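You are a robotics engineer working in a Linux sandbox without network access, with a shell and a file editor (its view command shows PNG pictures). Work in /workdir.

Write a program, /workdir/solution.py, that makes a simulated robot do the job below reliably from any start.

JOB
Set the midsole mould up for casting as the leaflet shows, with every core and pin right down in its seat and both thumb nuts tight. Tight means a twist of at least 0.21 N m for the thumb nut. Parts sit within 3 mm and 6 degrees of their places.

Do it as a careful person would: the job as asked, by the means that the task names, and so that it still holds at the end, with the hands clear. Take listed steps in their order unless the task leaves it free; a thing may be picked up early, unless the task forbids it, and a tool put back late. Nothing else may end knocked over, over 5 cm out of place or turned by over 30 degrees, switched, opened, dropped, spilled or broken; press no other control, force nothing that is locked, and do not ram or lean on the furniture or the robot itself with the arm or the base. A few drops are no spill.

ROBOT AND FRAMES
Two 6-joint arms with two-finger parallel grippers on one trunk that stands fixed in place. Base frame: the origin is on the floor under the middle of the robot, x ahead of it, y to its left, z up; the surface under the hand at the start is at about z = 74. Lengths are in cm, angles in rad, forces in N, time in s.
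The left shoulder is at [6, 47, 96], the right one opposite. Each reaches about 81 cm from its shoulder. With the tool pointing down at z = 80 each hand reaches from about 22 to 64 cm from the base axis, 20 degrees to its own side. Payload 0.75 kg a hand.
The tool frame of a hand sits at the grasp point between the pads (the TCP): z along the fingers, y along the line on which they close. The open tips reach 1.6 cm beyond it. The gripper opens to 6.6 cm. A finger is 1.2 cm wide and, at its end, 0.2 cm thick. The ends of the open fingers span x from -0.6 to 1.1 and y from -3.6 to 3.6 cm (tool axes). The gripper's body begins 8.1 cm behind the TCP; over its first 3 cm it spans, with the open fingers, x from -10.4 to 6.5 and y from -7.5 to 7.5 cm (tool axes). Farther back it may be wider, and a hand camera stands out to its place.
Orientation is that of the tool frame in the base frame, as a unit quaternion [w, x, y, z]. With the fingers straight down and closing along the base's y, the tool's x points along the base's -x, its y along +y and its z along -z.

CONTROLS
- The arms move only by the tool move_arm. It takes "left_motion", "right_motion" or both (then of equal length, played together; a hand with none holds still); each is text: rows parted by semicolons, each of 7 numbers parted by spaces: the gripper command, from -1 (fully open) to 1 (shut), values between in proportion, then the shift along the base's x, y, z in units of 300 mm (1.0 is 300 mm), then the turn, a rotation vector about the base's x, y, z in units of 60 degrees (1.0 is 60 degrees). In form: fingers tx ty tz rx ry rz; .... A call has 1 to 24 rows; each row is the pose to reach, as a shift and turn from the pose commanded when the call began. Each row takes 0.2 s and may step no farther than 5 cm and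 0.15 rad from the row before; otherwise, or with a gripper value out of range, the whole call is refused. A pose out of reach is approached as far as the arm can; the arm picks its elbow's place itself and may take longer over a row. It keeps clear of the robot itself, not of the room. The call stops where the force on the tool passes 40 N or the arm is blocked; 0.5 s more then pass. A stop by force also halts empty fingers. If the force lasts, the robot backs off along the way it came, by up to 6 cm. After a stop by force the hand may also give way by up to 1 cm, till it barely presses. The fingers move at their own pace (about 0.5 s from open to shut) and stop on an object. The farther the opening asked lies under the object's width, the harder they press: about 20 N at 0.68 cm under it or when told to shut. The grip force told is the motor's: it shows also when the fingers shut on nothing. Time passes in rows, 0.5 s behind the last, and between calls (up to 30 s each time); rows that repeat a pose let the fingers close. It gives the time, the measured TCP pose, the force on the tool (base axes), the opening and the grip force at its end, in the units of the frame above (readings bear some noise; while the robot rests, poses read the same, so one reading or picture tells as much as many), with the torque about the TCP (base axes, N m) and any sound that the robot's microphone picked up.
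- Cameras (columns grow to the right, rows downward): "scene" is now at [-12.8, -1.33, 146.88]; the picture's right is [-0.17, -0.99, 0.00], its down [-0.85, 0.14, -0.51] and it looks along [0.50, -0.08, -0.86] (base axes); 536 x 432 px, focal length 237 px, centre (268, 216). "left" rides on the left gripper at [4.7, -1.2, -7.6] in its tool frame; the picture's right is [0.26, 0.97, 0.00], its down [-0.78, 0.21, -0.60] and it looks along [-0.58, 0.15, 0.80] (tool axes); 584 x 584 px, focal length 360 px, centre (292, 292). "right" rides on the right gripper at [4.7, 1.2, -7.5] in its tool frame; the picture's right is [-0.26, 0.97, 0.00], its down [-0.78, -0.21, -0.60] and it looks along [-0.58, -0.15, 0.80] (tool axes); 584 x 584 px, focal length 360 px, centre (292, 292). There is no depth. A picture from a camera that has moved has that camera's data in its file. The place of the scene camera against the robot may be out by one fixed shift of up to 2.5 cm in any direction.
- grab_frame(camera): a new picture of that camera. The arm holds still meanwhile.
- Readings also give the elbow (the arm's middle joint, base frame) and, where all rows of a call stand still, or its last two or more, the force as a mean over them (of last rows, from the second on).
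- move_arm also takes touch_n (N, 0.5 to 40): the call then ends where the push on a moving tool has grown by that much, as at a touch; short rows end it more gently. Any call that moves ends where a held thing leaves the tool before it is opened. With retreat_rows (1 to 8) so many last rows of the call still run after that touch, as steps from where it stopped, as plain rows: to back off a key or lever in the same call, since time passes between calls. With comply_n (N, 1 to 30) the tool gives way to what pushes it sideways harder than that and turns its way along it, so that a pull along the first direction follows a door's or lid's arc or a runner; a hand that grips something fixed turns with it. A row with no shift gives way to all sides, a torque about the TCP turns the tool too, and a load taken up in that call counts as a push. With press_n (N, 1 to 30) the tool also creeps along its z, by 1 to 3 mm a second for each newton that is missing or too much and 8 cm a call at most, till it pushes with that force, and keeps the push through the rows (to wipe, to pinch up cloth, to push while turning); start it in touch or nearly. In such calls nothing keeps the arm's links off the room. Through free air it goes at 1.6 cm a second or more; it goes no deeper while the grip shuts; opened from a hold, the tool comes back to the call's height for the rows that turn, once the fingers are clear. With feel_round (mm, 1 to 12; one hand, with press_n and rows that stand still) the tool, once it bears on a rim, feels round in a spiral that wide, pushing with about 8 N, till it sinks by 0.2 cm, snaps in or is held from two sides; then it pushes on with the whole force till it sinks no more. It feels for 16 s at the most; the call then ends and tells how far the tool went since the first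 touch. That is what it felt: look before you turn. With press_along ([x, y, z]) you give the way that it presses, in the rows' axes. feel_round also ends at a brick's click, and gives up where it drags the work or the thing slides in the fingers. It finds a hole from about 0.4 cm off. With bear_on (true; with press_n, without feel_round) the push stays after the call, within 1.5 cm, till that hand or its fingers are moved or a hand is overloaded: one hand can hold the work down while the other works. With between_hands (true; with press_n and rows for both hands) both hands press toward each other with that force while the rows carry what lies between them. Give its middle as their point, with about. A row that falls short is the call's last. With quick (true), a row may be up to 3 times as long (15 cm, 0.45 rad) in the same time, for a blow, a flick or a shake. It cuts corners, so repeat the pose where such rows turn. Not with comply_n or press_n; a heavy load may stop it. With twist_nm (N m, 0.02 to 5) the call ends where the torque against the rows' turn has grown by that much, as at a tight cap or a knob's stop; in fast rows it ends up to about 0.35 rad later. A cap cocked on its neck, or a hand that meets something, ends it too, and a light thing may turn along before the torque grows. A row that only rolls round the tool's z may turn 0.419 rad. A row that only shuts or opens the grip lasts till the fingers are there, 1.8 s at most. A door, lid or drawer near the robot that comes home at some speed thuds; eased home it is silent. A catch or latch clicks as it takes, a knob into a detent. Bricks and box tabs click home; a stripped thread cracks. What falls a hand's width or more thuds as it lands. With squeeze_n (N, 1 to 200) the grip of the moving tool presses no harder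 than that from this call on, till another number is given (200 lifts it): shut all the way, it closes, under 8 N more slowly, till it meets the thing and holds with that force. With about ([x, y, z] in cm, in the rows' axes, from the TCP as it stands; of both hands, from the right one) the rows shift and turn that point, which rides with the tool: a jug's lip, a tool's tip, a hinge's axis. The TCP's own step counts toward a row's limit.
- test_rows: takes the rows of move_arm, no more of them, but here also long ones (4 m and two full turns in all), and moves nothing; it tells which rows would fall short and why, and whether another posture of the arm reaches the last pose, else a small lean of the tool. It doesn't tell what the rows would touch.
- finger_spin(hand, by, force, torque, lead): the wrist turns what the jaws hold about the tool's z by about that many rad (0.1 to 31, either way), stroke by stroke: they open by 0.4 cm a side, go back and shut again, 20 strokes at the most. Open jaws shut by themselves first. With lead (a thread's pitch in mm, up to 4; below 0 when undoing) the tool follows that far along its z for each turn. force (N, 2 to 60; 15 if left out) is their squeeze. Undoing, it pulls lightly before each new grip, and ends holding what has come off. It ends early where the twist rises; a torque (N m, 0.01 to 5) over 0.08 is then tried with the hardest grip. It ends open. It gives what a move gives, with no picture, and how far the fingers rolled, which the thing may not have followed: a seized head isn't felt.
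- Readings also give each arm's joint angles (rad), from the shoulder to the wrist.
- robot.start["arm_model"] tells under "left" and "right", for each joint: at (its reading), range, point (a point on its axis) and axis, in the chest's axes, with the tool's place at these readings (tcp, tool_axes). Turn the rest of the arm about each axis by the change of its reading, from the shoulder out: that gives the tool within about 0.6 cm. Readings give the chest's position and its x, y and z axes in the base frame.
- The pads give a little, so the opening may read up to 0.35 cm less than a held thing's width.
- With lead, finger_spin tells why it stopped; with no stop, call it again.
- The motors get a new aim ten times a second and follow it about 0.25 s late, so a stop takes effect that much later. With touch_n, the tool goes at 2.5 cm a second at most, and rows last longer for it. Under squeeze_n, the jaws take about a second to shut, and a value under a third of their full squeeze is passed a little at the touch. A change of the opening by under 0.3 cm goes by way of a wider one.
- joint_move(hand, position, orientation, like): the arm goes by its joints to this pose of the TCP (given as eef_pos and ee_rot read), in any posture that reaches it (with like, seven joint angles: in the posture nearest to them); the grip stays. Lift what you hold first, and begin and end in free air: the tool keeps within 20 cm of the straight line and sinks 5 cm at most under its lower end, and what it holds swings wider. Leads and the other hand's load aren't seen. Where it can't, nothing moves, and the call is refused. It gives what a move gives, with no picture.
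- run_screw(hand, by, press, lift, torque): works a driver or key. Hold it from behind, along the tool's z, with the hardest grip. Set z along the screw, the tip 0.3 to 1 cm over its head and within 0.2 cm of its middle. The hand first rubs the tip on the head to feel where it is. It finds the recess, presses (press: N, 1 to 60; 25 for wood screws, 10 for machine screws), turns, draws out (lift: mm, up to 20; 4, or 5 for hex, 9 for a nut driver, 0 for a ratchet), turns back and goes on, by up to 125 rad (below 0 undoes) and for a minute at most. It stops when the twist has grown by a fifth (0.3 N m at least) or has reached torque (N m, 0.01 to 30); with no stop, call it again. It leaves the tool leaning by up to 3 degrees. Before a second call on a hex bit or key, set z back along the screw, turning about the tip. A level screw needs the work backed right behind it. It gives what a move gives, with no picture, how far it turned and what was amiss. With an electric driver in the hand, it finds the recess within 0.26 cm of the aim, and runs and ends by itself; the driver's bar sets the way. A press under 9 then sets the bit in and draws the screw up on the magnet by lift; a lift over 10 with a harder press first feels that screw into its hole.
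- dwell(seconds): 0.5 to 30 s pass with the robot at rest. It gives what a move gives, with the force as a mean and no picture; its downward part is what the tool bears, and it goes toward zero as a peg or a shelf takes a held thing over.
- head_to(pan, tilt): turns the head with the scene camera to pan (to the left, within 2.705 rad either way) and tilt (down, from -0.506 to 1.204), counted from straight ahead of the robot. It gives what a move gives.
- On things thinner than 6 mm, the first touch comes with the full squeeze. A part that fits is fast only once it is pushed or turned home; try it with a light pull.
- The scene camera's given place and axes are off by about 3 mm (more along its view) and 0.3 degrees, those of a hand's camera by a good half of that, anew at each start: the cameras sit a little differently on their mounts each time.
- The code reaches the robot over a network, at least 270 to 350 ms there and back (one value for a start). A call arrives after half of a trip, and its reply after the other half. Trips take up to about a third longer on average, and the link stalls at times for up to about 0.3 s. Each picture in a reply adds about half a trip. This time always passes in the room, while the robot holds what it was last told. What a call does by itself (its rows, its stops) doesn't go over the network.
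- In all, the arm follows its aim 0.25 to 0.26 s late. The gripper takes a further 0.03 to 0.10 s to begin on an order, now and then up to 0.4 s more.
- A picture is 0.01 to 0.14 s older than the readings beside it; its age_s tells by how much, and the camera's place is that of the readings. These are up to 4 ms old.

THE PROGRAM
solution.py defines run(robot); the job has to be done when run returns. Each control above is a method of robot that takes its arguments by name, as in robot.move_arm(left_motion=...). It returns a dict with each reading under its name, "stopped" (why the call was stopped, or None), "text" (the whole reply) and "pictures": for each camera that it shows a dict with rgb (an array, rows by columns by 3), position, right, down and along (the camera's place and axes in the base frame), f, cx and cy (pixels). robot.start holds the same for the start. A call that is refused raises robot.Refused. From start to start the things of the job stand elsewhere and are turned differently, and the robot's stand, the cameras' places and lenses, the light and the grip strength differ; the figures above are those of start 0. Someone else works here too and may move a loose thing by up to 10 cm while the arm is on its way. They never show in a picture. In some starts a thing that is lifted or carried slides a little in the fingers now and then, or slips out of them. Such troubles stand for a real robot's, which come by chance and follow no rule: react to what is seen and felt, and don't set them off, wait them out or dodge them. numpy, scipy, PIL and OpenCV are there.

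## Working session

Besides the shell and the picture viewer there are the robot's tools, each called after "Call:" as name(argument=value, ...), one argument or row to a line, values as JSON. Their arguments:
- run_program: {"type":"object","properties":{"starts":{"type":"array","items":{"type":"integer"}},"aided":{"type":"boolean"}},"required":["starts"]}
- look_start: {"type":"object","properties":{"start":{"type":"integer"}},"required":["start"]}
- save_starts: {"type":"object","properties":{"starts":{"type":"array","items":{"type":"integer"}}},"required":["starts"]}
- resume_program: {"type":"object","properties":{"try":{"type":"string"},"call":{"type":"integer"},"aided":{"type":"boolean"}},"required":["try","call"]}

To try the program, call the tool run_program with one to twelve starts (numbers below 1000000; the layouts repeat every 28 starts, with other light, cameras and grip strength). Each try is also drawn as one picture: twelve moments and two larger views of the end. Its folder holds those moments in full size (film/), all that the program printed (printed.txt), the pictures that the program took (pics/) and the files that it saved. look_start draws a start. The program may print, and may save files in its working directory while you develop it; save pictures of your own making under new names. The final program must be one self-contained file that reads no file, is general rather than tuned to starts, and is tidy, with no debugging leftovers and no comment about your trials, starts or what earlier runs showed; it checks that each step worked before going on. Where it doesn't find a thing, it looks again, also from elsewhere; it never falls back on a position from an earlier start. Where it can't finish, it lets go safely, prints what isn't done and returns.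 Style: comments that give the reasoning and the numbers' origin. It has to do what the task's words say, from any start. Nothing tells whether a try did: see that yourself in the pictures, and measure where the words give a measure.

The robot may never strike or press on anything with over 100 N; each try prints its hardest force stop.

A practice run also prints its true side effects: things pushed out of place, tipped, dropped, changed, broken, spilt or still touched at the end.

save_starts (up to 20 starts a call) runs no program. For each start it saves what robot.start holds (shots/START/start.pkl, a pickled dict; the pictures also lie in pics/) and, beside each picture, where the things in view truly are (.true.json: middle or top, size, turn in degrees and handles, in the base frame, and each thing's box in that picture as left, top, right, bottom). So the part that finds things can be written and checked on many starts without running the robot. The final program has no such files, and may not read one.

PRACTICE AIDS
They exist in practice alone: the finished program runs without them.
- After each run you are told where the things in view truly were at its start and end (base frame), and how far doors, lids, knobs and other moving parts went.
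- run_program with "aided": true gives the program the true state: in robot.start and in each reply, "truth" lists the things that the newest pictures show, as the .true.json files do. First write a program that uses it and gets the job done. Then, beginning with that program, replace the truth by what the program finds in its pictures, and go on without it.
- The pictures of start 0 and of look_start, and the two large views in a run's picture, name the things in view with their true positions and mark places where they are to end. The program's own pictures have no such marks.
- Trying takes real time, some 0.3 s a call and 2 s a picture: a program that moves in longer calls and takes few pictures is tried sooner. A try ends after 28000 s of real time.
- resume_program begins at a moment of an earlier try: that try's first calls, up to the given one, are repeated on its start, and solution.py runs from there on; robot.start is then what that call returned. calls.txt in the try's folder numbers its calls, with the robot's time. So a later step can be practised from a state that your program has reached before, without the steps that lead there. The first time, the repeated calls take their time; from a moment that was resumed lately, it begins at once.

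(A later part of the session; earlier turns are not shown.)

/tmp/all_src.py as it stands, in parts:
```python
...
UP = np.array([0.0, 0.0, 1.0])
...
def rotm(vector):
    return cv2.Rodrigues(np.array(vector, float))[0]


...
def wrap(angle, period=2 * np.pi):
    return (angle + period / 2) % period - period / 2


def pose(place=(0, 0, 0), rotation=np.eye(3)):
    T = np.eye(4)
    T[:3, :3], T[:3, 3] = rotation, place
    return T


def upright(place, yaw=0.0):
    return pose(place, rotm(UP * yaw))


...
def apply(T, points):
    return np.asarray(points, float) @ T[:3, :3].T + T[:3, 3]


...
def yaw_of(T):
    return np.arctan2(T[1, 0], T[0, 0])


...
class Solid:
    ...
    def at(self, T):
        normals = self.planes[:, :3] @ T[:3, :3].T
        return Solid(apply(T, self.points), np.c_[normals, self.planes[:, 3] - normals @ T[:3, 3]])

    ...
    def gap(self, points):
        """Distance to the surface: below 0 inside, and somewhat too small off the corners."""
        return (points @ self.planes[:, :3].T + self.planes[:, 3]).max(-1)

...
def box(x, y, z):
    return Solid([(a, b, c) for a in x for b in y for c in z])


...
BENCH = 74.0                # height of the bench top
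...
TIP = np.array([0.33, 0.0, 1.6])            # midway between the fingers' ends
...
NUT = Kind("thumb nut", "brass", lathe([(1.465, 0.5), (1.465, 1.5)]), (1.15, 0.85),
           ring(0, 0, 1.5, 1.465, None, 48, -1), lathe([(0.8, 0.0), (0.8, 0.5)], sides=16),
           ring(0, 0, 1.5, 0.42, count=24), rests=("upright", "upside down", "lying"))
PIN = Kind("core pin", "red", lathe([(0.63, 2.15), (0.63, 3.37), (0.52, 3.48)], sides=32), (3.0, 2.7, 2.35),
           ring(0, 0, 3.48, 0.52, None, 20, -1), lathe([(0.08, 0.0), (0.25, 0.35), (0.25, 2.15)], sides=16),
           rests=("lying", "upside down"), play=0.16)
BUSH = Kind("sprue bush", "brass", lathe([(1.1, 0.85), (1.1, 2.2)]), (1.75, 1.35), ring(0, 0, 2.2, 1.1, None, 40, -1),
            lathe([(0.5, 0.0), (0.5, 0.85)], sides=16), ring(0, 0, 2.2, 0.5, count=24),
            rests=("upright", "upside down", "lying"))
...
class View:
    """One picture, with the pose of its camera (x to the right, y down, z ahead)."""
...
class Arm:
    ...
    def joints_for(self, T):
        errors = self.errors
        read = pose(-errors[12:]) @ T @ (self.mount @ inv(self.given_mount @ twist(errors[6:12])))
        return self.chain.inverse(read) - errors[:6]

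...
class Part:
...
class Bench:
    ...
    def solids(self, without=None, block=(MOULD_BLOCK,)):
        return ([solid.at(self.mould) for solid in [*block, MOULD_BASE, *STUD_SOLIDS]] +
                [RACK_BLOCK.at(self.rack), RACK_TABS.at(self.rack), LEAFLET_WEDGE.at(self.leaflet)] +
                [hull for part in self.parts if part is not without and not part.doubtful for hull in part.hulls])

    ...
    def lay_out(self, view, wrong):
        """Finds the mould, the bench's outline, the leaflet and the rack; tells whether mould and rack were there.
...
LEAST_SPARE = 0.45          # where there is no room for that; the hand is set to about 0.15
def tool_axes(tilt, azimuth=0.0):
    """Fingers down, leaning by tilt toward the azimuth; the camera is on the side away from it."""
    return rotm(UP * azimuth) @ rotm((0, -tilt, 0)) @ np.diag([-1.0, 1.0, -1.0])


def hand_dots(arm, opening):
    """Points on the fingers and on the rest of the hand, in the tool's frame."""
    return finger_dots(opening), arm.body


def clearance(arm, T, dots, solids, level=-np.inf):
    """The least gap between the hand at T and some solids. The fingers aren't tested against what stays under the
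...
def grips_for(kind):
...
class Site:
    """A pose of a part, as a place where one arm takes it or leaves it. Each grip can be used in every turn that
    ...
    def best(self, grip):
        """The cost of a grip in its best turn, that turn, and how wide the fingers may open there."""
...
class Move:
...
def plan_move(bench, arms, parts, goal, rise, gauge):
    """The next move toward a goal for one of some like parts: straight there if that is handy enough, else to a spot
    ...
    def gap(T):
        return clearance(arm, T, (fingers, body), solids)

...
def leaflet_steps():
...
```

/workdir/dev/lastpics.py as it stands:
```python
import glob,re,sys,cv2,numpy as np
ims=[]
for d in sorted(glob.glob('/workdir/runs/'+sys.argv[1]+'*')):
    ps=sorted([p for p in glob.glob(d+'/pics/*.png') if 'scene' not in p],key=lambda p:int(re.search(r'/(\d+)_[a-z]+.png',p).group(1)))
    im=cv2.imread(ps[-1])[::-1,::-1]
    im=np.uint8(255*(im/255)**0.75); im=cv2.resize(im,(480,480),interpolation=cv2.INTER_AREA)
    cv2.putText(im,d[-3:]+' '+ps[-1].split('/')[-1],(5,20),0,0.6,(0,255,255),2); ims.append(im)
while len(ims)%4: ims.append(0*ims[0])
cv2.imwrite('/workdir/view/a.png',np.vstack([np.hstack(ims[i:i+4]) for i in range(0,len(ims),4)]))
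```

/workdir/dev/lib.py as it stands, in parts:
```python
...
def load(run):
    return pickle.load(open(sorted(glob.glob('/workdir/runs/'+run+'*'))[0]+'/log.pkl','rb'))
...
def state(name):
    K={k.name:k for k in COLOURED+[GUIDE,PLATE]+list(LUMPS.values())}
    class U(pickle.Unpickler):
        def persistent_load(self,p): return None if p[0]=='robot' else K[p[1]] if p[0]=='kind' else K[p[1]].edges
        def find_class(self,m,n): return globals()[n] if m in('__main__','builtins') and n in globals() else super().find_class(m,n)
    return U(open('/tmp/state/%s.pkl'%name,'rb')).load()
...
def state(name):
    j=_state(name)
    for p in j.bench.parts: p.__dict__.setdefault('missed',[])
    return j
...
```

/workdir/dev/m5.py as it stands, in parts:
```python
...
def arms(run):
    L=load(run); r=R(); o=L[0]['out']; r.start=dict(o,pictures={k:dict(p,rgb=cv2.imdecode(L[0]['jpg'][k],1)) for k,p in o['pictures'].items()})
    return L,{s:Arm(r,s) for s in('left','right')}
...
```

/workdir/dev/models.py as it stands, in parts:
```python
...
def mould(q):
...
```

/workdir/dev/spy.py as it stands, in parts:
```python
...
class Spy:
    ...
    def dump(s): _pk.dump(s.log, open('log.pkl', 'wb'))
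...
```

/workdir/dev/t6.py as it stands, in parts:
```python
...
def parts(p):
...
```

```bash
cd /workdir; ls runs/041_start525/pics | grep scene; cat src/20_shapes.py; sed -n 140,346p src/50_bench.py
```

```text
000_scene.json
000_scene.png
005_scene.json
005_scene.png


# ---------------------------------------------------------------- the things of the job
# Sizes were measured on the things themselves, in pictures from several sides.

BENCH = 74.0                # height of the bench top

# The mould's frame lies in the middle of its top face, with x toward the toe. So does the plate's, once it is on.
MOULD_HEIGHT = 3.8
FLOOR = -0.8                # of the cavity
PLATE_THICKNESS = 0.8
GUIDE_HOLES = [(-7.8, 3.9), (8.2, -3.9), (-7.8, -3.9)]
PIN_HOLES = [(-5.0, 1.79), (0.6, 2.16), (4.7, 2.53), (-5.0, -1.94), (0.6, -2.41), (4.7, -2.33)]
STUDS = [(-11.6, 0.0), (11.6, 0.0)]
HEEL_SEAT, BALL_SEAT, ARCH_SEAT, SPRUE_HOLE = (-5.2, 0.0), (2.9, 0.0), (-1.4, -0.2), (6.6, 0.3)
CAVITY = CubicSpline(np.arange(22), [
    (-7.99, -0.01), (-7.51, 1.47), (-6.44, 2.3), (-5.21, 2.3), (-3.01, 2.05), (-1.01, 2.1), (0.46, 2.5), (2.3, 2.95),
    (4.49, 2.95), (6.31, 2.7), (7.68, 1.95), (7.98, 0.3), (7.56, -1.23), (6.54, -2.4), (4.99, -2.9), (3.0, -3.13),
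    (1.0, -3.04), (-1.5, -2.73), (-4.0, -2.56), (-5.81, -2.47), (-7.35, -1.72), (-7.99, -0.01)], bc_type="periodic")
CAVITY_OUTLINE = CAVITY(np.arange(0, 21, 0.25)).astype(np.float32)

MOULD_BLOCK = box((-13.5, 13.5), (-5.5, 5.5), (-3.0, 0.0))
MOULD_BASE = box((-15.5, 15.5), (-6.5, 6.5), (-MOULD_HEIGHT, -3.0))
# The block again, as a floor and four walls, for what it hides.
MOULD_PIECES = ([box((-13.5, 13.5), (-5.5, 5.5), (-3.0, FLOOR))] +
                [box(x, (-5.5, 5.5), (FLOOR, 0.0)) for x in ((-13.5, -7.9), (7.9, 13.5))] +
                [Solid([(x, y, z) for x, inner in ((-8, heel), (8, toe)) for y in (inner, outer) for z in (FLOOR, 0.0)])
                 for heel, toe, outer in ((2.0, 3.0, 5.5), (-2.3, -3.3, -5.5))])
STUD_SOLIDS = [lathe([(0.42, 0.0), (0.42, 2.0)], sides=10).at(pose((x, y, 0))) for x, y in STUDS]
PLATE_SLAB = box((-13.2, 13.2), (-5.2, 5.2), (0.0, PLATE_THICKNESS))
PLATE_HANDLE = box((-2.5, -1.1), (-2.4, 2.4), (PLATE_THICKNESS, 3.2))


def cavity_rim():
    """The rim on the side of -y; the other side looks much like the floor behind it."""
    marks = np.arange(10.5, 22.0, 0.25)
    along = unit(CAVITY(marks, 1))
    zero = np.zeros(len(marks))
    return edges(np.c_[CAVITY(marks), zero], np.c_[along, zero], np.c_[-along[:, 1], along[:, 0], zero], weight=0.3)


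MOULD_TOP = np.vstack([frame((-13.5, 13.5), (-5.5, 5.5), 0, 0.45, -1), cavity_rim()] +
                      [ring(x, y, 0, 0.62, count=24) for x, y in GUIDE_HOLES])
MOULD_FLOOR = np.vstack([ring(x, y, FLOOR, 0.285, count=12) for x, y in PIN_HOLES] +
                        [ring(*HEEL_SEAT, FLOOR, 1.34, 1.14, 28), ring(*BALL_SEAT, FLOOR, 1.545, 1.44, 28),
                         frame((-2.75, -0.05), (-0.95, 0.55), FLOOR, 0.35)])
MOULD_FOOT = frame((-13.5, 13.5), (-5.5, 5.5), -3.0, 0.9, -1, weight=0.4)
PLATE_TOP = edges_at(pose(UP * PLATE_THICKNESS), np.vstack(
    [frame((-13.2, 13.2), (-5.2, 5.2), 0, 0.45, -1), ring(*SPRUE_HOLE, 0, 0.53),
     ring(*HEEL_SEAT, 0, 1.44, 1.24, 28), ring(*BALL_SEAT, 0, 1.635, 1.535, 28)] +
    [ring(x, y, 0, 0.635, count=24) for x, y in GUIDE_HOLES] + [ring(x, y, 0, 0.31, count=12) for x, y in PIN_HOLES] +
    [ring(x, y, 0, 0.47) for x, y in STUDS]))
HANDLE_FOOT = frame((-2.4, -1.2), (-2.4, 2.4), PLATE_THICKNESS, 0.5, weight=0.5)
HANDLE_TOP = frame((-2.4, -1.2), (-2.4, 2.4), 3.2, 0.5, weight=0.5)

# The leaflet is an A3 board that leans back on a prop. Its frame lies in the middle of its lower edge, with y behind.
LEAFLET_WEDGE = Solid([(x, y, z) for x in (-21, 21) for y, z in ((0, 0), (13.5, 27.5), (19.3, 0))])
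LEAFLET_EDGES = np.vstack([line((-21, 0, 0), (21, 0, 0), UP, 40),
                           line((-21, 13.5, 27.5), (21, 13.5, 27.5), -UP, 20, weight=0.5)] +
                          [line((x, 0, 0), (x, 13.5, 27.5), (-x, 0, 0), 20) for x in (-21, 21)])


def mould_edges(eye):
    floor = MOULD_FLOOR[:, :3]
    passing = floor + (eye - floor) * (FLOOR / (FLOOR - eye[2]))
    clear = [cv2.pointPolygonTest(CAVITY_OUTLINE, (float(x), float(y)), True) > 0.12 for x, y, _ in passing]
    return unhidden(np.vstack([MOULD_TOP, MOULD_FLOOR[clear], facing(MOULD_FOOT, eye, -2.0)]), eye, STUD_SOLIDS)


# ---------------------------------------------------------------- the gripper, in its tool frame

def finger_edges(width):
    """The edges of the two black fingers that show against the bench from the hand's camera."""
    tables = []
    for side in (-1, 1):
        def corner(x, out, z):
            return x, side * (width / 2 + out), z
        tables += [line(corner(-0.157, 0.02, 1.6), corner(-1.8, 0.473, -3.0), (0, -side, 0), 30),
                   line(corner(0.809, 0.315, 1.6), corner(1.449, 1.604, -1.5), (0, side, 0), 20),
                   line(corner(-0.06, 0.02, 1.6), corner(0.71, 0.02, 1.6), (0, 0, 1), 8)]
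    return np.vstack(tables)


# Sections of a finger: z, least x, most x, and how far its inner and outer face lie beyond the opening.
FINGER = np.array([(1.6, -0.16, 0.81, 0.0, 0.32), (0.0, -0.75, 1.2, 0.1, 1.0), (-3.0, -1.8, 1.9, 0.3, 2.1),
                   (-5.7, -2.9, 3.2, 0.6, 2.4), (-8.1, -2.2, 2.2, 0.6, 2.4)])
TIP = np.array([0.33, 0.0, 1.6])            # midway between the fingers' ends


def finger_corners(sections, width, side):
    return [(x, side * (width / 2 + out), z) for z, low, high, inner, outer in sections
            for x in (low, (low + high) / 2, high) for out in (inner, outer)]


def finger_solids(width):
    return [Solid(finger_corners(piece, width, side)) for side in (-1, 1) for piece in (FINGER[:3], FINGER[2:])]


def finger_dots(width):
    sections = np.vstack([np.linspace(a, b, 5)[:-1] for a, b in zip(FINGER, FINGER[1:])])
    return np.array(finger_corners(sections, width, -1) + finger_corners(sections, width, 1))


def body_solids(camera_side):
    """The rail, the camera, the motor's housing and the wrist."""
    return [box((-2.5, 2.5), (-7.5, 7.5), (-10.2, -8.0)),
            box((2.5, 6.7), (1.2 * camera_side - 2.6, 1.2 * camera_side + 2.6), (-10.5, -7.0)),
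            box((-10.5, -2.5), (-3.2, 3.2), (-14.0, -9.6)),
            box((-3.5, 3.5), (-3.8, 3.8), (-23.0, -10.0))]
        for yaw in np.arange(0, 6.28, np.pi / 4):
            poses = scattered(upright((*crowd[:2], height), yaw), 2.0, 0.5, np.arange(-0.4, 0.41, 0.05)) @ among
            fits += [view.fit(rack_edges, T, spread(1, 1, 0.3, 0.005, 0.005, 0.06), rounds=View.NARROW)
                     for T in view.best_of(rack_edges, poses, 1.2, 2, 1.5)]
        best = max(fits, key=lambda fit: fit.count)
        if best.share < 0.35:
            return False
        self.rack = levelled(best.T, height)
        self.parts = [Part(kind, self.rack @ pose(place), racked=True) for kind, place in RACK_PLACES]
        return True

    def move_rack(self, T):
        for part in self.parts:
            if part.racked:
                part.T = T @ inv(self.rack) @ part.T
        self.rack = T

    def find_plate(self, view):
        for fit in self.locate(view, PLATE.edges, PLATE_THICKNESS, BENCH, [self.mould, self.rack])[:1]:
            self.parts = [part for part in self.parts if part.kind is not PLATE]
            self.parts.append(Part(PLATE, levelled(fit.T, BENCH), vague=True))

    # ---- small parts

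    def shows(self, view, points, without=None):
        """Which of these points a picture shows in the open."""
        pixels, depth = view.project(points), apply(inv(view.camera), points)[:, 2]
        view.depth = view.hand
        shown = view.inside(pixels, 25) & view.in_sight(pixels, depth) & (depth > 5)
        for solid in self.solids(without):
            shown &= ~solid.hides(points, view.camera[:3, 3], 0.3) | (solid.gap(points) < 0.3)
        return shown

    def shows_part(self, view, part):
        crown = 0.4 * np.array([(0, 0, 1), (1, 0, 1), (-1, 0, 1), (0, 1, 1), (0, -1, 1)])
        return apart(view.camera, part.T) < 40 and self.shows(view, part.middle + crown, part).all()

    def ground(self, view, pixel):
        """The point that a patch of colour stands for, and the level under it; None for the leaflet's pictures and
        for what lies off the bench."""
        eye, end = view.camera[:3, 3], view.on_level(pixel, BENCH)
        share = min([1.0] + [solid.hit(eye, end - eye, 0.3) for solid in self.surfaces()])
        board = LEAFLET_WEDGE.at(self.leaflet).hit(eye, end - eye, 0.5)
        if board < share and (1 - board) * (eye[2] - BENCH) > 2.8:
            return None
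        level = self.level_under(eye + share * (end - eye))
        point = view.on_level(pixel, level + 0.9)
        return (point, level) if self.bears(point) else None

    def notice(self, view):
        """Drops the loose parts that a picture shows to be gone, and adds those that have turned up."""
        eye = view.camera[:3, 3]
        for hue in ("red", "brass", "blue", "green"):
            patches = view.patches(view.hue(hue))

            def belongs(pixel, part):
                """The head's camera may be 2 cm off, that of a hand a few mm."""
                distance = np.linalg.norm(part.middle - eye)
                ray = unit(view.camera[:3, :3] @ view.rays(pixel))
                leeway = 0.02 * distance + (1.5 if part.vague else 0.0)
                return np.linalg.norm(np.cross(ray, part.middle - eye)) < part.kind.body.radius * 0.8 + leeway

            for part in [part for part in self.parts if part.kind.hue == hue and part.loose]:
                if self.shows_part(view, part) and not any(belongs(pixel, part) for pixel, _ in patches):
                    self.parts.remove(part)
            for pixel, area in sorted(patches, key=lambda patch: -patch[1]):
                owners = [part for part in self.parts if part.kind.hue == hue and belongs(pixel, part)]
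                ground = self.ground(view, pixel) if all(part.vague for part in owners) else None
                if ground is None:
                    continue
                point, level = ground
                if not 0.5 < area * (apply(inv(view.camera), point)[2] / view.f) ** 2 < 20:
                    continue
                lump = Part(LUMPS[hue], upright((*point[:2], level)), vague=True)
                for owner in owners:
                    self.parts.remove(owner)
                    lump.looks, lump.missed = max(lump.looks, owner.looks), lump.missed + owner.missed
                plain = level == BENCH and apart(view.camera, lump.T) < 30 and self.shows_part(view, lump)
                self.parts.append(plain and self.identify(view, hue, pixel) or lump)

    def notice_guide(self, view, points):
        """A guide pin has the mould's own colour, so its outline is tried all round the points that are shown."""
        view.blocked_by(self.solids(block=MOULD_PIECES))
        places = np.array([T for point in points for T in scattered(pose(point - UP), 1.44, 0.32)])
        turns = [upright((0, 0, 0), yaw) @ rest for rest in GUIDE.rests
                 for yaw in np.arange(0, 0.1 if rest[2, 2] > 0.5 else np.pi, np.pi / 16)]
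        fits = [view.fit(GUIDE.edges, T, resting(T, apply(T, GUIDE.body.middle), 0.5, 1.0, 0.15, 0.2))
                for turn in turns for T in view.best_of(GUIDE.edges, places @ turn, 2.5, 3, 1.5)]
        known = [part.middle for part in self.parts if part.kind is GUIDE]
        fits = [fit for fit in fits if fit.share > 0.5 and fit.count > 30 and
                all(np.linalg.norm(apply(fit.T, GUIDE.body.middle) - middle) > 1.5 for middle in known)]
        likenesses = [self.likeness(view, GUIDE, fit, view.hue("steel")) for fit in fits]
        if max(likenesses, default=0) > 0.5:
            self.parts.append(Part(GUIDE, fits[np.argmax(likenesses)].T, vague=True))

    def likeness(self, view, kind, fit, mask):
        """From 0 to 1: how well a fit's edges lie, and how well it covers the patch of its colour."""
        cover = view.cover([solid.at(fit.T) for solid in ([kind.body] if kind is PIN else kind.solids)])
        near = cv2.dilate(cover.astype(np.uint8), np.ones((25, 25))) > 0
        return (fit.share + (cover & mask).sum() / ((cover | mask & near).sum() + 1)) / 2

    @staticmethod
    def rested(view, hue, pixel, level):
        """The kinds and poses in which what shows at a pixel could rest on a level."""
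        for kind in (kind for kind in COLOURED if kind.hue == hue):
            for turn in kind.restings:
                middle = turn @ kind.body.middle
                T = pose(view.on_level(pixel, level + middle[2] - (kind.points @ turn[2]).min()) - middle, turn)
                # Dark walls are missing from a patch, so its middle may be some millimetres off.
                yield kind, *view.best_of(kind.edges, scattered(T, 0.9, 0.15), 2.0, 1, 0)

    def identify(self, view, hue, pixel):
        """The part that a patch of colour is, if it clearly stands upright on the bench. One picture can't tell
        more."""
        view.blocked_by(self.surfaces(block=MOULD_PIECES))
        best, most = None, 0.72
        for kind, T in self.rested(view, hue, pixel, BENCH):
            cov = resting(T, apply(T, kind.body.middle), 0.5, 0.04, 0.005, 0.3)
            fit = view.fit(kind.edges, T, cov, rounds=View.WIDE[1:])
            likeness = self.likeness(view, kind, fit, view.hue(hue)) - 0.03 * (T[2, 2] < 0.9)
            if likeness > most:
                best, most = Part(kind, fit.T) if T[2, 2] > 0.9 else None, likeness
        return best

    def guesses(self, views, masks, lump):
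        """Kinds and poses to try for something vague, and whether they may lean."""
        if lump.kind is GUIDE:
            # It may lean on something, or have dropped straight into a hole.
            places = np.array([raised(T, height) for T in scattered(pose(lump.middle), 1.5, 0.3)
                               for height in np.arange(-4, 2.1, 0.4)])
            across = unit(np.cross(lump.T[:3, 2] + (0.01, 0, 0), UP))
            turns = [pose(rotation=rotm(across * lean)) @ pose(-lump.middle) @ lump.T
                     for lean in np.arange(-0.6, 0.7, 0.2)]
            return [(GUIDE, T, True) for turn in turns
                    for T in views[0].best_of(GUIDE.edges, places @ turn, 3.0, 3, 0.5, views[1:])]
        # Its middle is where the lines of sight to its patches meet.
        weight, pull = 0.01 * np.eye(3), 0.01 * lump.middle
        for view, mask in zip(views, masks):
            eye = view.camera[:3, 3]
            rays = [unit(view.camera[:3, :3] @ view.rays(pixel)) for pixel, _ in view.patches(mask, 150)]
            offs = [np.linalg.norm(np.cross(ray, lump.middle - eye)) for ray in rays]
            if min(offs, default=np.inf) < 2.5:
                across = np.eye(3) - np.outer(*[rays[np.argmin(offs)]] * 2)
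                weight, pull = weight + across, pull + across @ eye
        if np.trace(weight) < 1:
            return []
        hue, centre = lump.kind.hue, np.linalg.solve(weight, pull)
        places = np.array([raised(T, height) for T in scattered(pose(centre), 0.4, 0.2)
                           for height in np.arange(-0.8, 0.3, 0.2)])
        level = list(self.rested(views[0], hue, views[0].project(centre), self.level_under(centre)))
        level += [(kind, self.rack @ pose(place)) for kind, place in RACK_PLACES
                  if kind.hue == hue and np.linalg.norm(apply(self.rack, place + kind.body.middle) - centre) < 1.5]
        leaning = [(kind, *views[0].best_of(kind.edges, places @ pose(-turn @ kind.body.middle, turn), 3.0, 1, 0,
                                            views[1:]))
                   for kind in COLOURED if kind.hue == hue for turn in kind.leanings]
        return [(*guess, False) for guess in level] + [(*guess, True) for guess in leaning]

    def make_out(self, views, lump):
        """Puts in the place of something vague the part that fits several pictures best, at any lean, if one does."""
        self.parts.remove(lump)
        alike = [hull for part in self.parts if part.kind.hue == lump.kind.hue and not part.vague
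                 for hull in part.hulls]
        masks = [view.hue(lump.kind.hue) & ~view.cover(alike if lump.kind is not GUIDE else []) for view in views]
        surfaces, best, most = self.surfaces(block=MOULD_PIECES), None, 0.55
        for view in views:
            view.blocked_by(self.screens(lump))
        for kind, T, leaning in self.guesses(views, masks, lump):
            cov = resting(T, apply(T, kind.body.middle), 0.4, *((0.4, 0.3) if leaning else (0.04, 0.005)), 0.3)
            T = views[0].fit(kind.edges, T, cov, rounds=View.WIDE[:3] + View.WIDE[2:3], others=views[1:]).T
            # Each picture's own pose is a little off.
            fits = [view.fit(kind.edges, T, spread(0.06, 0.06, 0.06, 0.01, 0.01, 0.01), rounds=View.NARROW)
                    for view in views]
            likeness = np.average([self.likeness(view, kind, fit, mask) for view, fit, mask in zip(views, fits, masks)],
                                  weights=[fit.in_sight + 1 for fit in fits])
            # It has to rest on something. Only what stands upright can reach into that, by a hole.
            points = apply(T, kind.points)
            gaps = [points[:, 2].min() - BENCH] + [solid.gap(points).min() for solid in surfaces]
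            likeness -= 0.3 * max(min(gaps) - 0.3, -0.2 - (gaps[0] if abs(T[2, 2]) > 0.9 else min(gaps)), 0)
            # More freedom always makes for a somewhat better fit.
            likeness -= 0.04 * (leaning and kind is not GUIDE)
            if likeness > most and sum(fit.count for fit in fits) > 30:
                best, most = Part(kind, T), likeness
        if best is None and lump.kind is not GUIDE:
            lump.looks = 3
            self.parts.append(lump)
        elif best is not None:
            if best.kind.stem is None and best.T[2, 2] < 0:
                best.T = best.T @ pose(UP * best.kind.height, rotm((np.pi, 0, 0)))
            points = apply(best.T, best.kind.points)
            lowest = points[points[:, 2].argmin()]
            gap = lowest[2] - self.level_under(lowest)
            # Where it nearly touches what lies under it, it is taken to touch.
            best.T, best.yaw_doubt, best.missed = raised(best.T, -gap * (abs(gap) < 0.3)), 0.05, lump.missed
            self.parts.append(best)

    def measure(self, view, part, doubt, reach=1.2):
        """Fits a loose part anew, up to reach from where it was. Tells whether it was there. One that lies may be
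        propped up a little, and less of its outline shows against its shadow."""
        kind, T, lying = part.kind, part.T, abs(part.T[2, 2]) < 0.7
        view.blocked_by(self.screens(part))
        starts = [T] + view.best_of(kind.edges, scattered(T, reach, reach / 8), 2.0, 3, 0.4)
        cov = doubt + resting(T, part.middle, reach / 2, 0.04, 0.04 if lying else 0.005, part.yaw_doubt)
        fit = view.best_fit(kind.edges, T, cov, starts)
        if fit.share < (0.38 if lying else 0.5):
            return False
        part.T, part.vague = fit.T, False
        return True
```

```bash
cd /workdir; cat > dev/w2.py <<'E'
exec(open('/workdir/dev/lib.py').read())
import time
def scene525():
    j=state('027_start26_39'); b=j.bench
    for a in j.arms: a.calibrated=True; a.errors=np.zeros(15)
    f='/workdir/runs/041_start525/pics/005_scene'; v=View(dict(json.load(open(f+'.json')),rgb=cv2.imread(f+'.png')[...,::-1]))
    b.lay_out(v,[])
    if abs(wrap(yaw_of(b.mould)+np.pi/2))>1: b.mould=b.mould@upright((0,0,0),np.pi)
    return j
def furnish(b,upto):
    b.parts=[]
    for seats in leaflet_steps()[:upto]:
        for s in seats:
            p=Part(s.kind,b.mould@s.offset); p.loose=False; b.parts.append(p)
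def lying(kind,mid,axis_yaw):
    R=rotm(UP*(axis_yaw+np.pi/2))@rotm((np.pi/2,0,0))
    T=pose((0,0,0),R); m=apply(T,kind.body.middle); T[:2,3]=np.array(mid)-m[:2]; T[2,3]=BENCH+kind.width/2
    return T
if __name__=='__main__' and len(sys.argv)==1:
    j=scene525(); b=j.bench; pickle.dump((b.mould,b.rack,b.leaflet,b.top),open('/tmp/s525.pkl','wb'))
    print(b.mould[:3,3],np.degrees(yaw_of(b.mould)),b.leaflet[:3,3],np.degrees(yaw_of(b.leaflet)),b.rack[:3,3])
    furnish(b,7); off=b.mould[:2,3]-(48.5,-7)
    p=Part(BUSH,lying(BUSH,np.array((59.1,-1.45))+off,np.arctan2(0.94,-0.35))); print(p.T[:3,2],p.middle); b.parts.append(p)
    g=grips_for(BUSH); goal=b.mould@leaflet_steps()[7][0].offset
    for a in j.arms:
        s=Site(b,a,p,p.T,g); t=Site(b,a,p,goal,g,2.1)
        ok=np.where(s.bounds<np.inf)[0]; print(a.side,len(ok),'reachable;',sum(s.best(k)[0]<np.inf for k in ok),'free', 'target',np.isfinite(t.bounds).sum())
        for k in ok:
            if s.best(k)[0]<np.inf: print('  ',k,g.by_ends[k],g.poses[k][:3,2].round(2),round(s.best(k)[0],1),t.bounds[k].round(1), t.best(k)[0])
    t0=time.time(); m=plan_move(b,j.arms,[p],goal,2.1,False); print(m and (m.arm.side,m.cost,m.final),time.time()-t0)
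E
python3 dev/w2.py | cut -c1-150 | head -60
```

```text
[48.131 -6.216 77.8  ] -90.0492394347173 [ 65.124 -10.182  74.   ] -88.8190113859462 [ 48.846 -35.606  76.4  ]
[-0.349  0.937  0.   ] [58.731 -0.666 75.1  ]
right 6 reachable; 0 free target 101
left 23 reachable; 0 free target 26
None 35.48429322242737
```

```bash
cd /workdir; cat > dev/w3.py <<'E'
import sys; sys.argv.append('x')
exec(open('/workdir/dev/w2.py').read())
j=state('027_start26_39'); b=j.bench
for a in j.arms: a.calibrated=True; a.errors=np.zeros(15)
b.mould,b.rack,b.leaflet,b.top=pickle.load(open('/tmp/s525.pkl','rb'))
furnish(b,7); off=b.mould[:2,3]-(48.5,-7)
p=Part(BUSH,lying(BUSH,np.array((59.1,-1.45))+off,np.arctan2(0.94,-0.35))); b.parts.append(p)
g=grips_for(BUSH)
names=['block','base','stud','stud','rack','tabs','leaflet']+[q.kind.name for q in b.parts if q is not p for h in q.hulls]
for a in j.arms:
    s=Site(b,a,p,p.T,g)
    for k in np.where(s.bounds<np.inf)[0]:
        for turn in np.argsort(s.costs[k])[:3]:
            if s.costs[k,turn]==np.inf: break
            T=s.tools[k,turn]; dots=hand_dots(a,g.widths[k]+LEAST_SPARE); f,bd=(apply(T,d) for d in dots)
            bad=[(n,'F' if so.gap(f).min()<0.1 else 'B',round(min(so.gap(f).min(),so.gap(bd).min()-.5),2)) for n,so in zip(names,s.solids) if min(so.gap(f).min(),so.gap(bd).min()-.5)<0.1]
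            print(a.side,k,int(g.by_ends[k]),'z',T[:3,2].round(2),'y',T[:3,1].round(2),round(s.costs[k,turn],1),bad)
E
python3 dev/w3.py | cut -c1-170 | head -70
```

```text
right 577 1 z [ 0.66  0.25 -0.71] y [ 0.35 -0.94 -0.  ] 5.9 [('block', 'F', np.float64(-1.75)), ('base', 'B', np.float64(-0.29)), ('arch core', 'B', np.float64(-0.36)), (
right 577 1 z [ 0.78  0.29 -0.56] y [ 0.35 -0.94 -0.  ] 8.0 [('block', 'F', np.float64(-1.88)), ('base', 'B', np.float64(-0.82)), ('arch core', 'B', np.float64(-0.62)), (
right 578 1 z [ 0.66  0.25 -0.71] y [ 0.35 -0.94 -0.  ] 5.5 [('block', 'F', np.float64(-1.92)), ('base', 'B', np.float64(-0.12)), ('arch core', 'B', np.float64(-0.19)), (
right 578 1 z [ 0.78  0.29 -0.56] y [ 0.35 -0.94 -0.  ] 7.7 [('block', 'F', np.float64(-1.98)), ('base', 'B', np.float64(-0.9)), ('arch core', 'B', np.float64(-0.71)), ('
right 579 1 z [ 0.66  0.25 -0.71] y [ 0.35 -0.94 -0.  ] 5.3 [('block', 'F', np.float64(-2.0)), ('base', 'B', np.float64(0.06)), ('arch core', 'B', np.float64(-0.01)), ('b
right 579 1 z [ 0.78  0.29 -0.56] y [ 0.35 -0.94 -0.  ] 7.6 [('block', 'F', np.float64(-1.86)), ('base', 'B', np.float64(-0.77)), ('arch core', 'B', np.float64(-0.64)), (
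right 581 1 z [ 0.66  0.25 -0.71] y [-0.35  0.94  0.  ] 2.2 [('block', 'F', np.float64(-1.98)), ('arch core', 'B', np.float64(-0.78)), ('heel core', 'B', np.float64(-0.96
right 581 1 z [ 0.78  0.29 -0.56] y [-0.35  0.94  0.  ] 3.0 [('block', 'F', np.float64(-1.95)), ('base', 'B', np.float64(-0.8)), ('arch core', 'B', np.float64(-0.56)), ('
right 582 1 z [ 0.66  0.25 -0.71] y [-0.35  0.94  0.  ] 1.7 [('block', 'F', np.float64(-1.8)), ('arch core', 'B', np.float64(-0.84)), ('heel core', 'B', np.float64(-1.0))
right 582 1 z [ 0.78  0.29 -0.56] y [-0.35  0.94  0.  ] 2.7 [('block', 'F', np.float64(-1.95)), ('base', 'B', np.float64(-0.86)), ('arch core', 'B', np.float64(-0.36)), (
right 583 1 z [ 0.66  0.25 -0.71] y [-0.35  0.94  0.  ] 1.5 [('block', 'F', np.float64(-1.62)), ('arch core', 'B', np.float64(-0.7)), ('heel core', 'B', np.float64(-1.16)
right 583 1 z [ 0.78  0.29 -0.56] y [-0.35  0.94  0.  ] 2.6 [('block', 'F', np.float64(-1.91)), ('base', 'B', np.float64(-0.72)), ('arch core', 'B', np.float64(-0.17)), (
left 107 0 z [ 0.36 -0.55 -0.75] y [0.92 0.34 0.2 ] 2.0 [('block', 'F', np.float64(-0.61)), ('cover plate', 'F', np.float64(-0.53)), ('thumb nut', 'B', np.float64(-0.51))
left 111 0 z [ 0.38 -0.61 -0.69] y [0.92 0.34 0.2 ] 1.9 [('block', 'F', np.float64(-0.77)), ('stud', 'B', np.float64(-0.31)), ('cover plate', 'F', np.float64(-0.8)), ('th
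left 115 0 z [ 0.38 -0.67 -0.63] y [0.92 0.34 0.2 ] 2.5 [('block', 'F', np.float64(-1.2)), ('base', 'B', np.float64(-0.31)), ('stud', 'B', np.float64(-0.33)), ('cover pla
left 115 0 z [ 0.27 -0.72 -0.64] y [0.94 0.35 0.  ] 3.3 [('block', 'F', np.float64(-0.43)), ('stud', 'B', np.float64(-0.4)), ('cover plate', 'F', np.float64(-0.59)), ('th
left 118 0 z [ 0.29 -0.77 -0.57] y [0.94 0.35 0.  ] 3.7 [('block', 'F', np.float64(-1.23)), ('base', 'B', np.float64(-0.63)), ('stud', 'B', np.float64(-0.52)), ('cover pl
left 119 0 z [ 0.39 -0.73 -0.56] y [0.92 0.34 0.2 ] 3.2 [('block', 'F', np.float64(-1.37)), ('base', 'B', np.float64(-0.83)), ('stud', 'B', np.float64(-0.29)), ('cover pl
left 119 0 z [ 0.29 -0.77 -0.57] y [0.94 0.35 0.  ] 3.3 [('block', 'F', np.float64(-1.04)), ('base', 'B', np.float64(-0.49)), ('stud', 'B', np.float64(-0.59)), ('cover pl
left 123 0 z [ 0.39 -0.78 -0.49] y [0.92 0.34 0.2 ] 3.9 [('block', 'F', np.float64(-1.8)), ('base', 'B', np.float64(-0.85)), ('stud', 'B', np.float64(-0.27)), ('cover pla
left 123 0 z [ 0.3  -0.81 -0.5 ] y [0.94 0.35 0.  ] 4.0 [('block', 'F', np.float64(-1.19)), ('base', 'B', np.float64(-0.65)), ('stud', 'B', np.float64(-0.5)), ('cover pla
left 171 0 z [ 0.39 -0.78 -0.49] y [-0.92 -0.34 -0.2 ] 8.9 [('block', 'F', np.float64(-1.64)), ('base', 'F', np.float64(-0.01)), ('stud', 'B', np.float64(-0.3)), ('cover 
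left 171 0 z [ 0.3  -0.81 -0.5 ] y [-0.94 -0.35 -0.  ] 9.5 [('block', 'F', np.float64(-1.19)), ('stud', 'B', np.float64(-0.59)), ('cover plate', 'F', np.float64(-0.57)), 
left 174 0 z [ 0.29 -0.77 -0.57] y [-0.94 -0.35 -0.  ] 8.6 [('block', 'F', np.float64(-1.14)), ('stud', 'B', np.float64(-0.56)), ('cover plate', 'F', np.float64(-0.84)), 
left 175 0 z [ 0.39 -0.73 -0.56] y [-0.92 -0.34 -0.2 ] 7.7 [('block', 'F', np.float64(-1.54)), ('stud', 'B', np.float64(-0.38)), ('cover plate', 'F', np.float64(-0.8)), (
left 175 0 z [ 0.29 -0.77 -0.57] y [-0.94 -0.35 -0.  ] 8.2 [('block', 'F', np.float64(-1.16)), ('stud', 'B', np.float64(-0.43)), ('cover plate', 'F', np.float64(-0.81)), 
left 179 0 z [ 0.38 -0.67 -0.63] y [-0.92 -0.34 -0.2 ] 6.7 [('block', 'F', np.float64(-1.25)), ('stud', 'B', np.float64(-0.27)), ('cover plate', 'F', np.float64(-0.84)), 
left 179 0 z [ 0.27 -0.72 -0.64] y [-0.94 -0.35 -0.  ] 7.5 [('block', 'F', np.float64(-0.71)), ('stud', 'B', np.float64(-0.59)), ('cover plate', 'F', np.float64(-0.24)), 
left 183 0 z [ 0.38 -0.61 -0.69] y [-0.92 -0.34 -0.2 ] 5.7 [('block', 'F', np.float64(-0.87)), ('stud', 'B', np.float64(-0.33)), ('cover plate', 'F', np.float64(-0.77)), 
left 187 0 z [ 0.36 -0.55 -0.75] y [-0.92 -0.34 -0.2 ] 5.2 [('block', 'F', np.float64(-0.62)), ('stud', 'B', np.float64(-0.14)), ('cover plate', 'F', np.float64(-0.22)), 
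left 191 0 z [ 0.35 -0.48 -0.8 ] y [-0.92 -0.34 -0.2 ] 6.1 [('block', 'F', np.float64(-0.48)), ('guide pin', 'F', np.float64(0.08)), ('cover plate', 'F', np.float64(-0.25
left 395 0 z [ 0.36 -0.55 -0.75] y [0.92 0.34 0.2 ] 2.7 [('block', 'F', np.float64(-0.61)), ('guide pin', 'F', np.float64(0.09)), ('cover plate', 'F', np.float64(-0.64)),
left 399 0 z [ 0.38 -0.61 -0.69] y [0.92 0.34 0.2 ] 2.2 [('block', 'F', np.float64(-1.09)), ('stud', 'B', np.float64(-0.17)), ('cover plate', 'F', np.float64(-0.8)), ('th
left 403 0 z [ 0.38 -0.67 -0.63] y [0.92 0.34 0.2 ] 2.6 [('block', 'F', np.float64(-1.2)), ('base', 'B', np.float64(-0.31)), ('stud', 'B', np.float64(-0.36)), ('cover pla
left 407 0 z [ 0.39 -0.73 -0.56] y [0.92 0.34 0.2 ] 3.3 [('block', 'F', np.float64(-1.53)), ('base', 'B', np.float64(-0.83)), ('stud', 'B', np.float64(-0.29)), ('cover pl
left 411 0 z [ 0.39 -0.78 -0.49] y [0.92 0.34 0.2 ] 4.1 [('block', 'F', np.float64(-1.8)), ('base', 'B', np.float64(-0.85)), ('stud', 'B', np.float64(-0.43)), ('cover pla
left 459 0 z [ 0.39 -0.78 -0.49] y [-0.92 -0.34 -0.2 ] 9.2 [('block', 'F', np.float64(-1.76)), ('base', 'F', np.float64(-0.01)), ('stud', 'B', np.float64(-0.36)), ('guide
left 463 0 z [ 0.39 -0.73 -0.56] y [-0.92 -0.34 -0.2 ] 7.9 [('block', 'F', np.float64(-1.54)), ('stud', 'B', np.float64(-0.4)), ('cover plate', 'F', np.float64(-0.8)), ('
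left 467 0 z [ 0.38 -0.67 -0.63] y [-0.92 -0.34 -0.2 ] 6.8 [('block', 'F', np.float64(-1.25)), ('stud', 'B', np.float64(-0.26)), ('cover plate', 'F', np.float64(-0.84)), 
left 471 0 z [ 0.38 -0.61 -0.69] y [-0.92 -0.34 -0.2 ] 5.9 [('block', 'F', np.float64(-0.87)), ('stud', 'B', np.float64(-0.3)), ('cover plate', 'F', np.float64(-0.77)), (
left 475 0 z [ 0.36 -0.55 -0.75] y [-0.92 -0.34 -0.2 ] 5.7 [('block', 'F', np.float64(-0.62)), ('stud', 'B', np.float64(-0.14)), ('cover plate', 'F', np.float64(-0.22)), 
```

```bash
cd /workdir; nproc; cat > dev/w4.py <<'E'
import sys; sys.argv.append('x')
exec(open('/workdir/dev/w2.py').read())
from multiprocessing import Pool
j=state('027_start26_39'); b=j.bench
for a in j.arms: a.calibrated=True; a.errors=np.zeros(15)
b.mould,b.rack,b.leaflet,b.top=pickle.load(open('/tmp/s525.pkl','rb'))
def feasible(p,g):
    for a in j.arms:
        s=Site(b,a,p,p.T,g)
        for k in np.argsort(s.bounds)[:np.isfinite(s.bounds).sum()]:
            if s.best(k)[0]<np.inf: return True
    return False
def cell(arg):
    kind,x,y,up=arg; kind=KINDS[kind]; furnish(b,{BUSH:7,NUT:5,PIN:6}[kind]); g=grips_for(kind); n=0; tot=0
    for T in ([upright((x,y,BENCH))] if up else [lying(kind,(x,y),yaw) for yaw in np.arange(6)*np.pi/3+0.2]):
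        p=Part(kind,T)
        if min(s.gap(apply(T,kind.dots)).min() for s in b.solids())<0: continue
        tot+=1; n+=feasible(p,g)
    return '.' if not tot else str(tot-n)
if __name__=='__main__' and len(sys.argv)==2:
  ys=np.arange(14,-31,-3)
  with Pool(4) as P:
    for kind,up in (('sprue bush',1),('sprue bush',0),('thumb nut',1),('core pin',0)):
        print(kind,'upright' if up else 'lying','; y',ys[0],'..',ys[-1])
        for x in (63,61.5,60,58.5,57,56):
            print('%5.1f'%x,' '.join(P.map(cell,[(kind,x,y,up) for y in ys])),flush=True)
E
time python3 dev/w4.py
```

```text
2
sprue bush upright ; y 14 .. -28
 63.0 0 0 0 0 0 1 1 0 0 0 0 0 0 0 0
 61.5 0 0 0 0 0 1 1 0 0 0 0 0 0 0 0
 60.0 0 0 0 0 0 1 0 0 0 0 0 0 0 0 0
 58.5 0 0 0 0 0 1 0 0 0 0 0 0 0 0 0
 57.0 0 0 0 0 1 1 1 0 0 0 0 0 0 0 0
 56.0 0 0 0 1 1 1 1 0 0 0 0 0 0 0 0
sprue bush lying ; y 14 .. -28
 63.0 0 0 2 4 4 6 6 4 2 0 0 0 0 0 0
 61.5 0 0 0 4 4 6 6 2 0 0 0 0 0 0 0
 60.0 0 0 0 3 4 6 6 0 0 0 0 0 0 0 0
 58.5 0 0 0 0 4 6 4 0 0 0 0 0 0 0 0
 57.0 0 0 0 4 6 6 4 4 0 0 0 0 0 0 0
 56.0 0 0 2 4 5 5 5 4 4 4 1 0 0 0 0
thumb nut upright ; y 14 .. -28
 63.0 0 0 0 0 1 1 1 0 0 0 0 0 0 0 0
 61.5 0 0 0 0 0 1 1 0 0 0 0 0 0 0 0
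 60.0 0 0 0 0 0 1 0 0 0 0 0 0 0 0 0
 58.5 0 0 0 0 1 1 0 0 0 0 0 0 0 0 0
 57.0 0 0 0 1 1 1 1 0 0 0 0 0 0 0 0
 56.0 0 0 . . . . . . . . . . . 0 0
core pin lying ; y 14 .. -28
 63.0 0 1 1 3 4 5 5 5 3 0 0 0 0 0 0
 61.5 0 0 1 4 4 6 6 6 0 0 0 0 0 0 0
 60.0 0 0 0 3 4 6 6 1 0 0 0 0 0 0 0
 58.5 0 0 0 1 6 6 6 0 0 0 0 0 0 0 0
 57.0 0 0 2 4 5 5 5 5 2 0 0 0 0 0 0
 56.0 0 0 3 4 4 4 4 4 3 3 1 0 0 0 0
real	0m41.642s
user	1m16.562s
sys	0m2.171s
```

```bash
cd /workdir; cat > dev/w5.py <<'E'
import sys; sys.argv.append('x')
exec(open('/workdir/dev/w2.py').read())
from multiprocessing import Pool
j=state('027_start26_39'); b=j.bench
for a in j.arms: a.calibrated=True; a.errors=np.zeros(15)
b.mould,b.rack,b.leaflet,b.top=pickle.load(open('/tmp/s525.pkl','rb'))
furnish(b,7); solids=b.solids()
AX=np.array([pose((0,0,0),tool_axes(t,az)@rotm(UP*r))@pose(-TIP) for t in np.arange(0.3,1.1,0.05) for az in np.arange(-1.7,1.71,0.1) for r in np.arange(-1.6,1.61,0.2)])
def cell(arg):
    x,y,h,el,op=arg; best=-9
    for a in j.arms:
        T=pose((x,y,BENCH+h))@AX; q=a.joints_for(T); room=np.minimum(q-a.chain.low,a.chain.high-q).min(-1)
        ok=(room>0.05)&(q[:,2]>el)&(q[:,4]>0.25); T=T[ok]
        dots=hand_dots(a,op)
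        if not len(T): continue
        # rough rank by block gap
        blk=box((-13.5,13.5),(-5.5,5.5),(-3.8,0.8)).at(b.mould)
        g=np.array([min(blk.gap(apply(P,dots[0])).min(),blk.gap(apply(P,dots[1])).min()-0.5) for P in T])
        for k in np.argsort(-g)[:40]:
            if g[k]<best: break
            best=max(best,clearance(a,T[k],dots,solids))
    return '%4.1f'%best
if __name__=='__main__':
  ys=np.arange(8,-9,-2)
  with Pool(2) as P:
    for h,el,op in ((0.7,0.56,2.7),(0.7,0.42,2.7),(1.3,0.42,0.5)):
        print(h,el,op,'; y',ys[0],'..',ys[-1])
        for x in (62,60,58.5,57,56):
            print('%5.1f'%x,' '.join(P.map(cell,[(x,y,h,el,op) for y in ys])),flush=True)
E
time python3 dev/w5.py
```

```text
0.7 0.56 2.7 ; y 8 .. -8
 62.0  2.3  2.1  1.4  0.6 -9.0 -1.0 -0.1  0.7  1.0
 60.0  2.7  1.9  1.5  0.4 -0.3 -0.6  0.3  0.5  1.1
 58.5  2.3  1.7  1.4  0.4 -0.6 -0.4  0.3  0.6  1.0
 57.0  1.5  1.2  0.9  0.4 -0.6 -0.2  0.1  0.5  1.2
 56.0  0.3  0.4  0.5  0.2 -0.5 -0.2  0.1  0.5  0.6
0.7 0.42 2.7 ; y 8 .. -8
 62.0  2.3  2.1  1.4  0.6 -9.0 -1.0 -0.1  0.7  1.0
 60.0  2.7  1.9  1.5  0.4 -0.3 -0.6  0.3  0.5  1.1
 58.5  2.3  1.7  1.4  0.4 -0.6 -0.4  0.3  0.6  1.0
 57.0  1.5  1.2  0.9  0.4 -0.6 -0.2  0.1  0.5  1.2
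 56.0  0.3  0.4  0.5  0.2 -0.5 -0.2  0.1  0.5  0.6
1.3 0.42 0.5 ; y 8 .. -8
 62.0  2.6  2.5  1.9  1.3 -0.5 -0.4  0.3  0.9  1.4
 60.0  2.9  2.5  2.2  1.1  0.2 -0.1  0.4  1.4  1.8
 58.5  2.3  2.0  1.6  0.8  0.2  0.2  0.6  1.2  1.7
 57.0  1.5  1.4  1.2  0.5 -0.1  0.2  0.7  1.0  1.5
 56.0  0.8  0.8  0.6  0.4 -0.2  0.4  0.6  0.7  0.8
real	0m21.559s
user	0m39.809s
sys	0m0.271s
```

```bash
cd /workdir; cat > dev/w6.py <<'E'
import sys; sys.argv+=['x','y']
exec(open('/workdir/dev/w4.py').read())
def cell2(arg):
    kind,x,y,skews=arg; kind=KINDS[kind]; furnish(b,{BUSH:7,NUT:5,PIN:6}[kind]); g=grips_for(kind); n=0; tot=0
    for yaw in np.arange(6)*np.pi/3+0.2:
        T=lying(kind,(x,y),yaw)
        if min(s.gap(apply(T,kind.dots)).min() for s in b.solids())<0: continue
        tot+=1; n+=any(feasible(Part(kind,lying(kind,(x,y),yaw+s)),g) for s in skews)
    return '.' if not tot else str(tot-n)
ys=np.arange(12,-13,-2)
print(j.arms[0].chain.low,j.arms[0].chain.high)
with Pool(2) as P:
    for kind,skews in (('sprue bush',(0,)),('sprue bush',(0,.3,-.3)),('sprue bush',(0,.3,-.3,.6,-.6))):
        print(kind,skews,'; y',ys[0],'..',ys[-1])
        for x in (63,61.5,60,58.5,57,56):
            print('%5.1f'%x,' '.join(P.map(cell2,[(kind,x,y,skews) for y in ys])),flush=True)
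E
time python3 dev/w6.py
```

```text
[-3.054 -1.815  0.035 -3.054 -1.833 -3.054] [3.054 1.222 3.107 3.054 2.199 3.054]
sprue bush (0,) ; y 12 .. -12
 63.0 0 0 2 3 4 4 6 6 6 4 2 2 0
 61.5 0 0 0 3 4 4 6 6 6 2 2 0 0
 60.0 0 0 0 2 4 4 6 6 6 2 0 0 0
 58.5 0 0 0 0 2 4 6 6 4 0 0 0 0
 57.0 0 0 0 4 4 6 6 6 4 4 2 0 0
 56.0 0 0 2 4 4 5 5 5 5 4 4 4 4
sprue bush (0, 0.3, -0.3) ; y 12 .. -12
 63.0 0 0 0 0 3 4 6 6 6 4 2 0 0
 61.5 0 0 0 0 2 3 6 6 6 2 2 0 0
 60.0 0 0 0 0 2 4 6 6 4 2 0 0 0
 58.5 0 0 0 0 0 3 6 6 3 0 0 0 0
 57.0 0 0 0 0 2 6 6 6 4 2 0 0 0
 56.0 0 0 0 4 4 5 5 5 5 4 4 2 2
sprue bush (0, 0.3, -0.3, 0.6, -0.6) ; y 12 .. -12
 63.0 0 0 0 0 0 4 6 6 6 4 2 0 0
 61.5 0 0 0 0 0 1 6 6 6 2 1 0 0
 60.0 0 0 0 0 0 1 6 6 2 2 0 0 0
 58.5 0 0 0 0 0 2 6 6 3 0 0 0 0
 57.0 0 0 0 0 2 6 6 6 4 0 0 0 0
 56.0 0 0 0 2 3 5 5 5 5 4 3 0 0
real	1m59.661s
user	3m39.917s
sys	0m3.373s
```

```bash
cd /workdir; python3 dev/lastpics.py 041_ ; cp view/a.png view/l041.png; python3 dev/seatpics.py 041_; cp view/a.png view/s041a.png; cp view/b.png view/s041b.png
```

```text
(no output)
```

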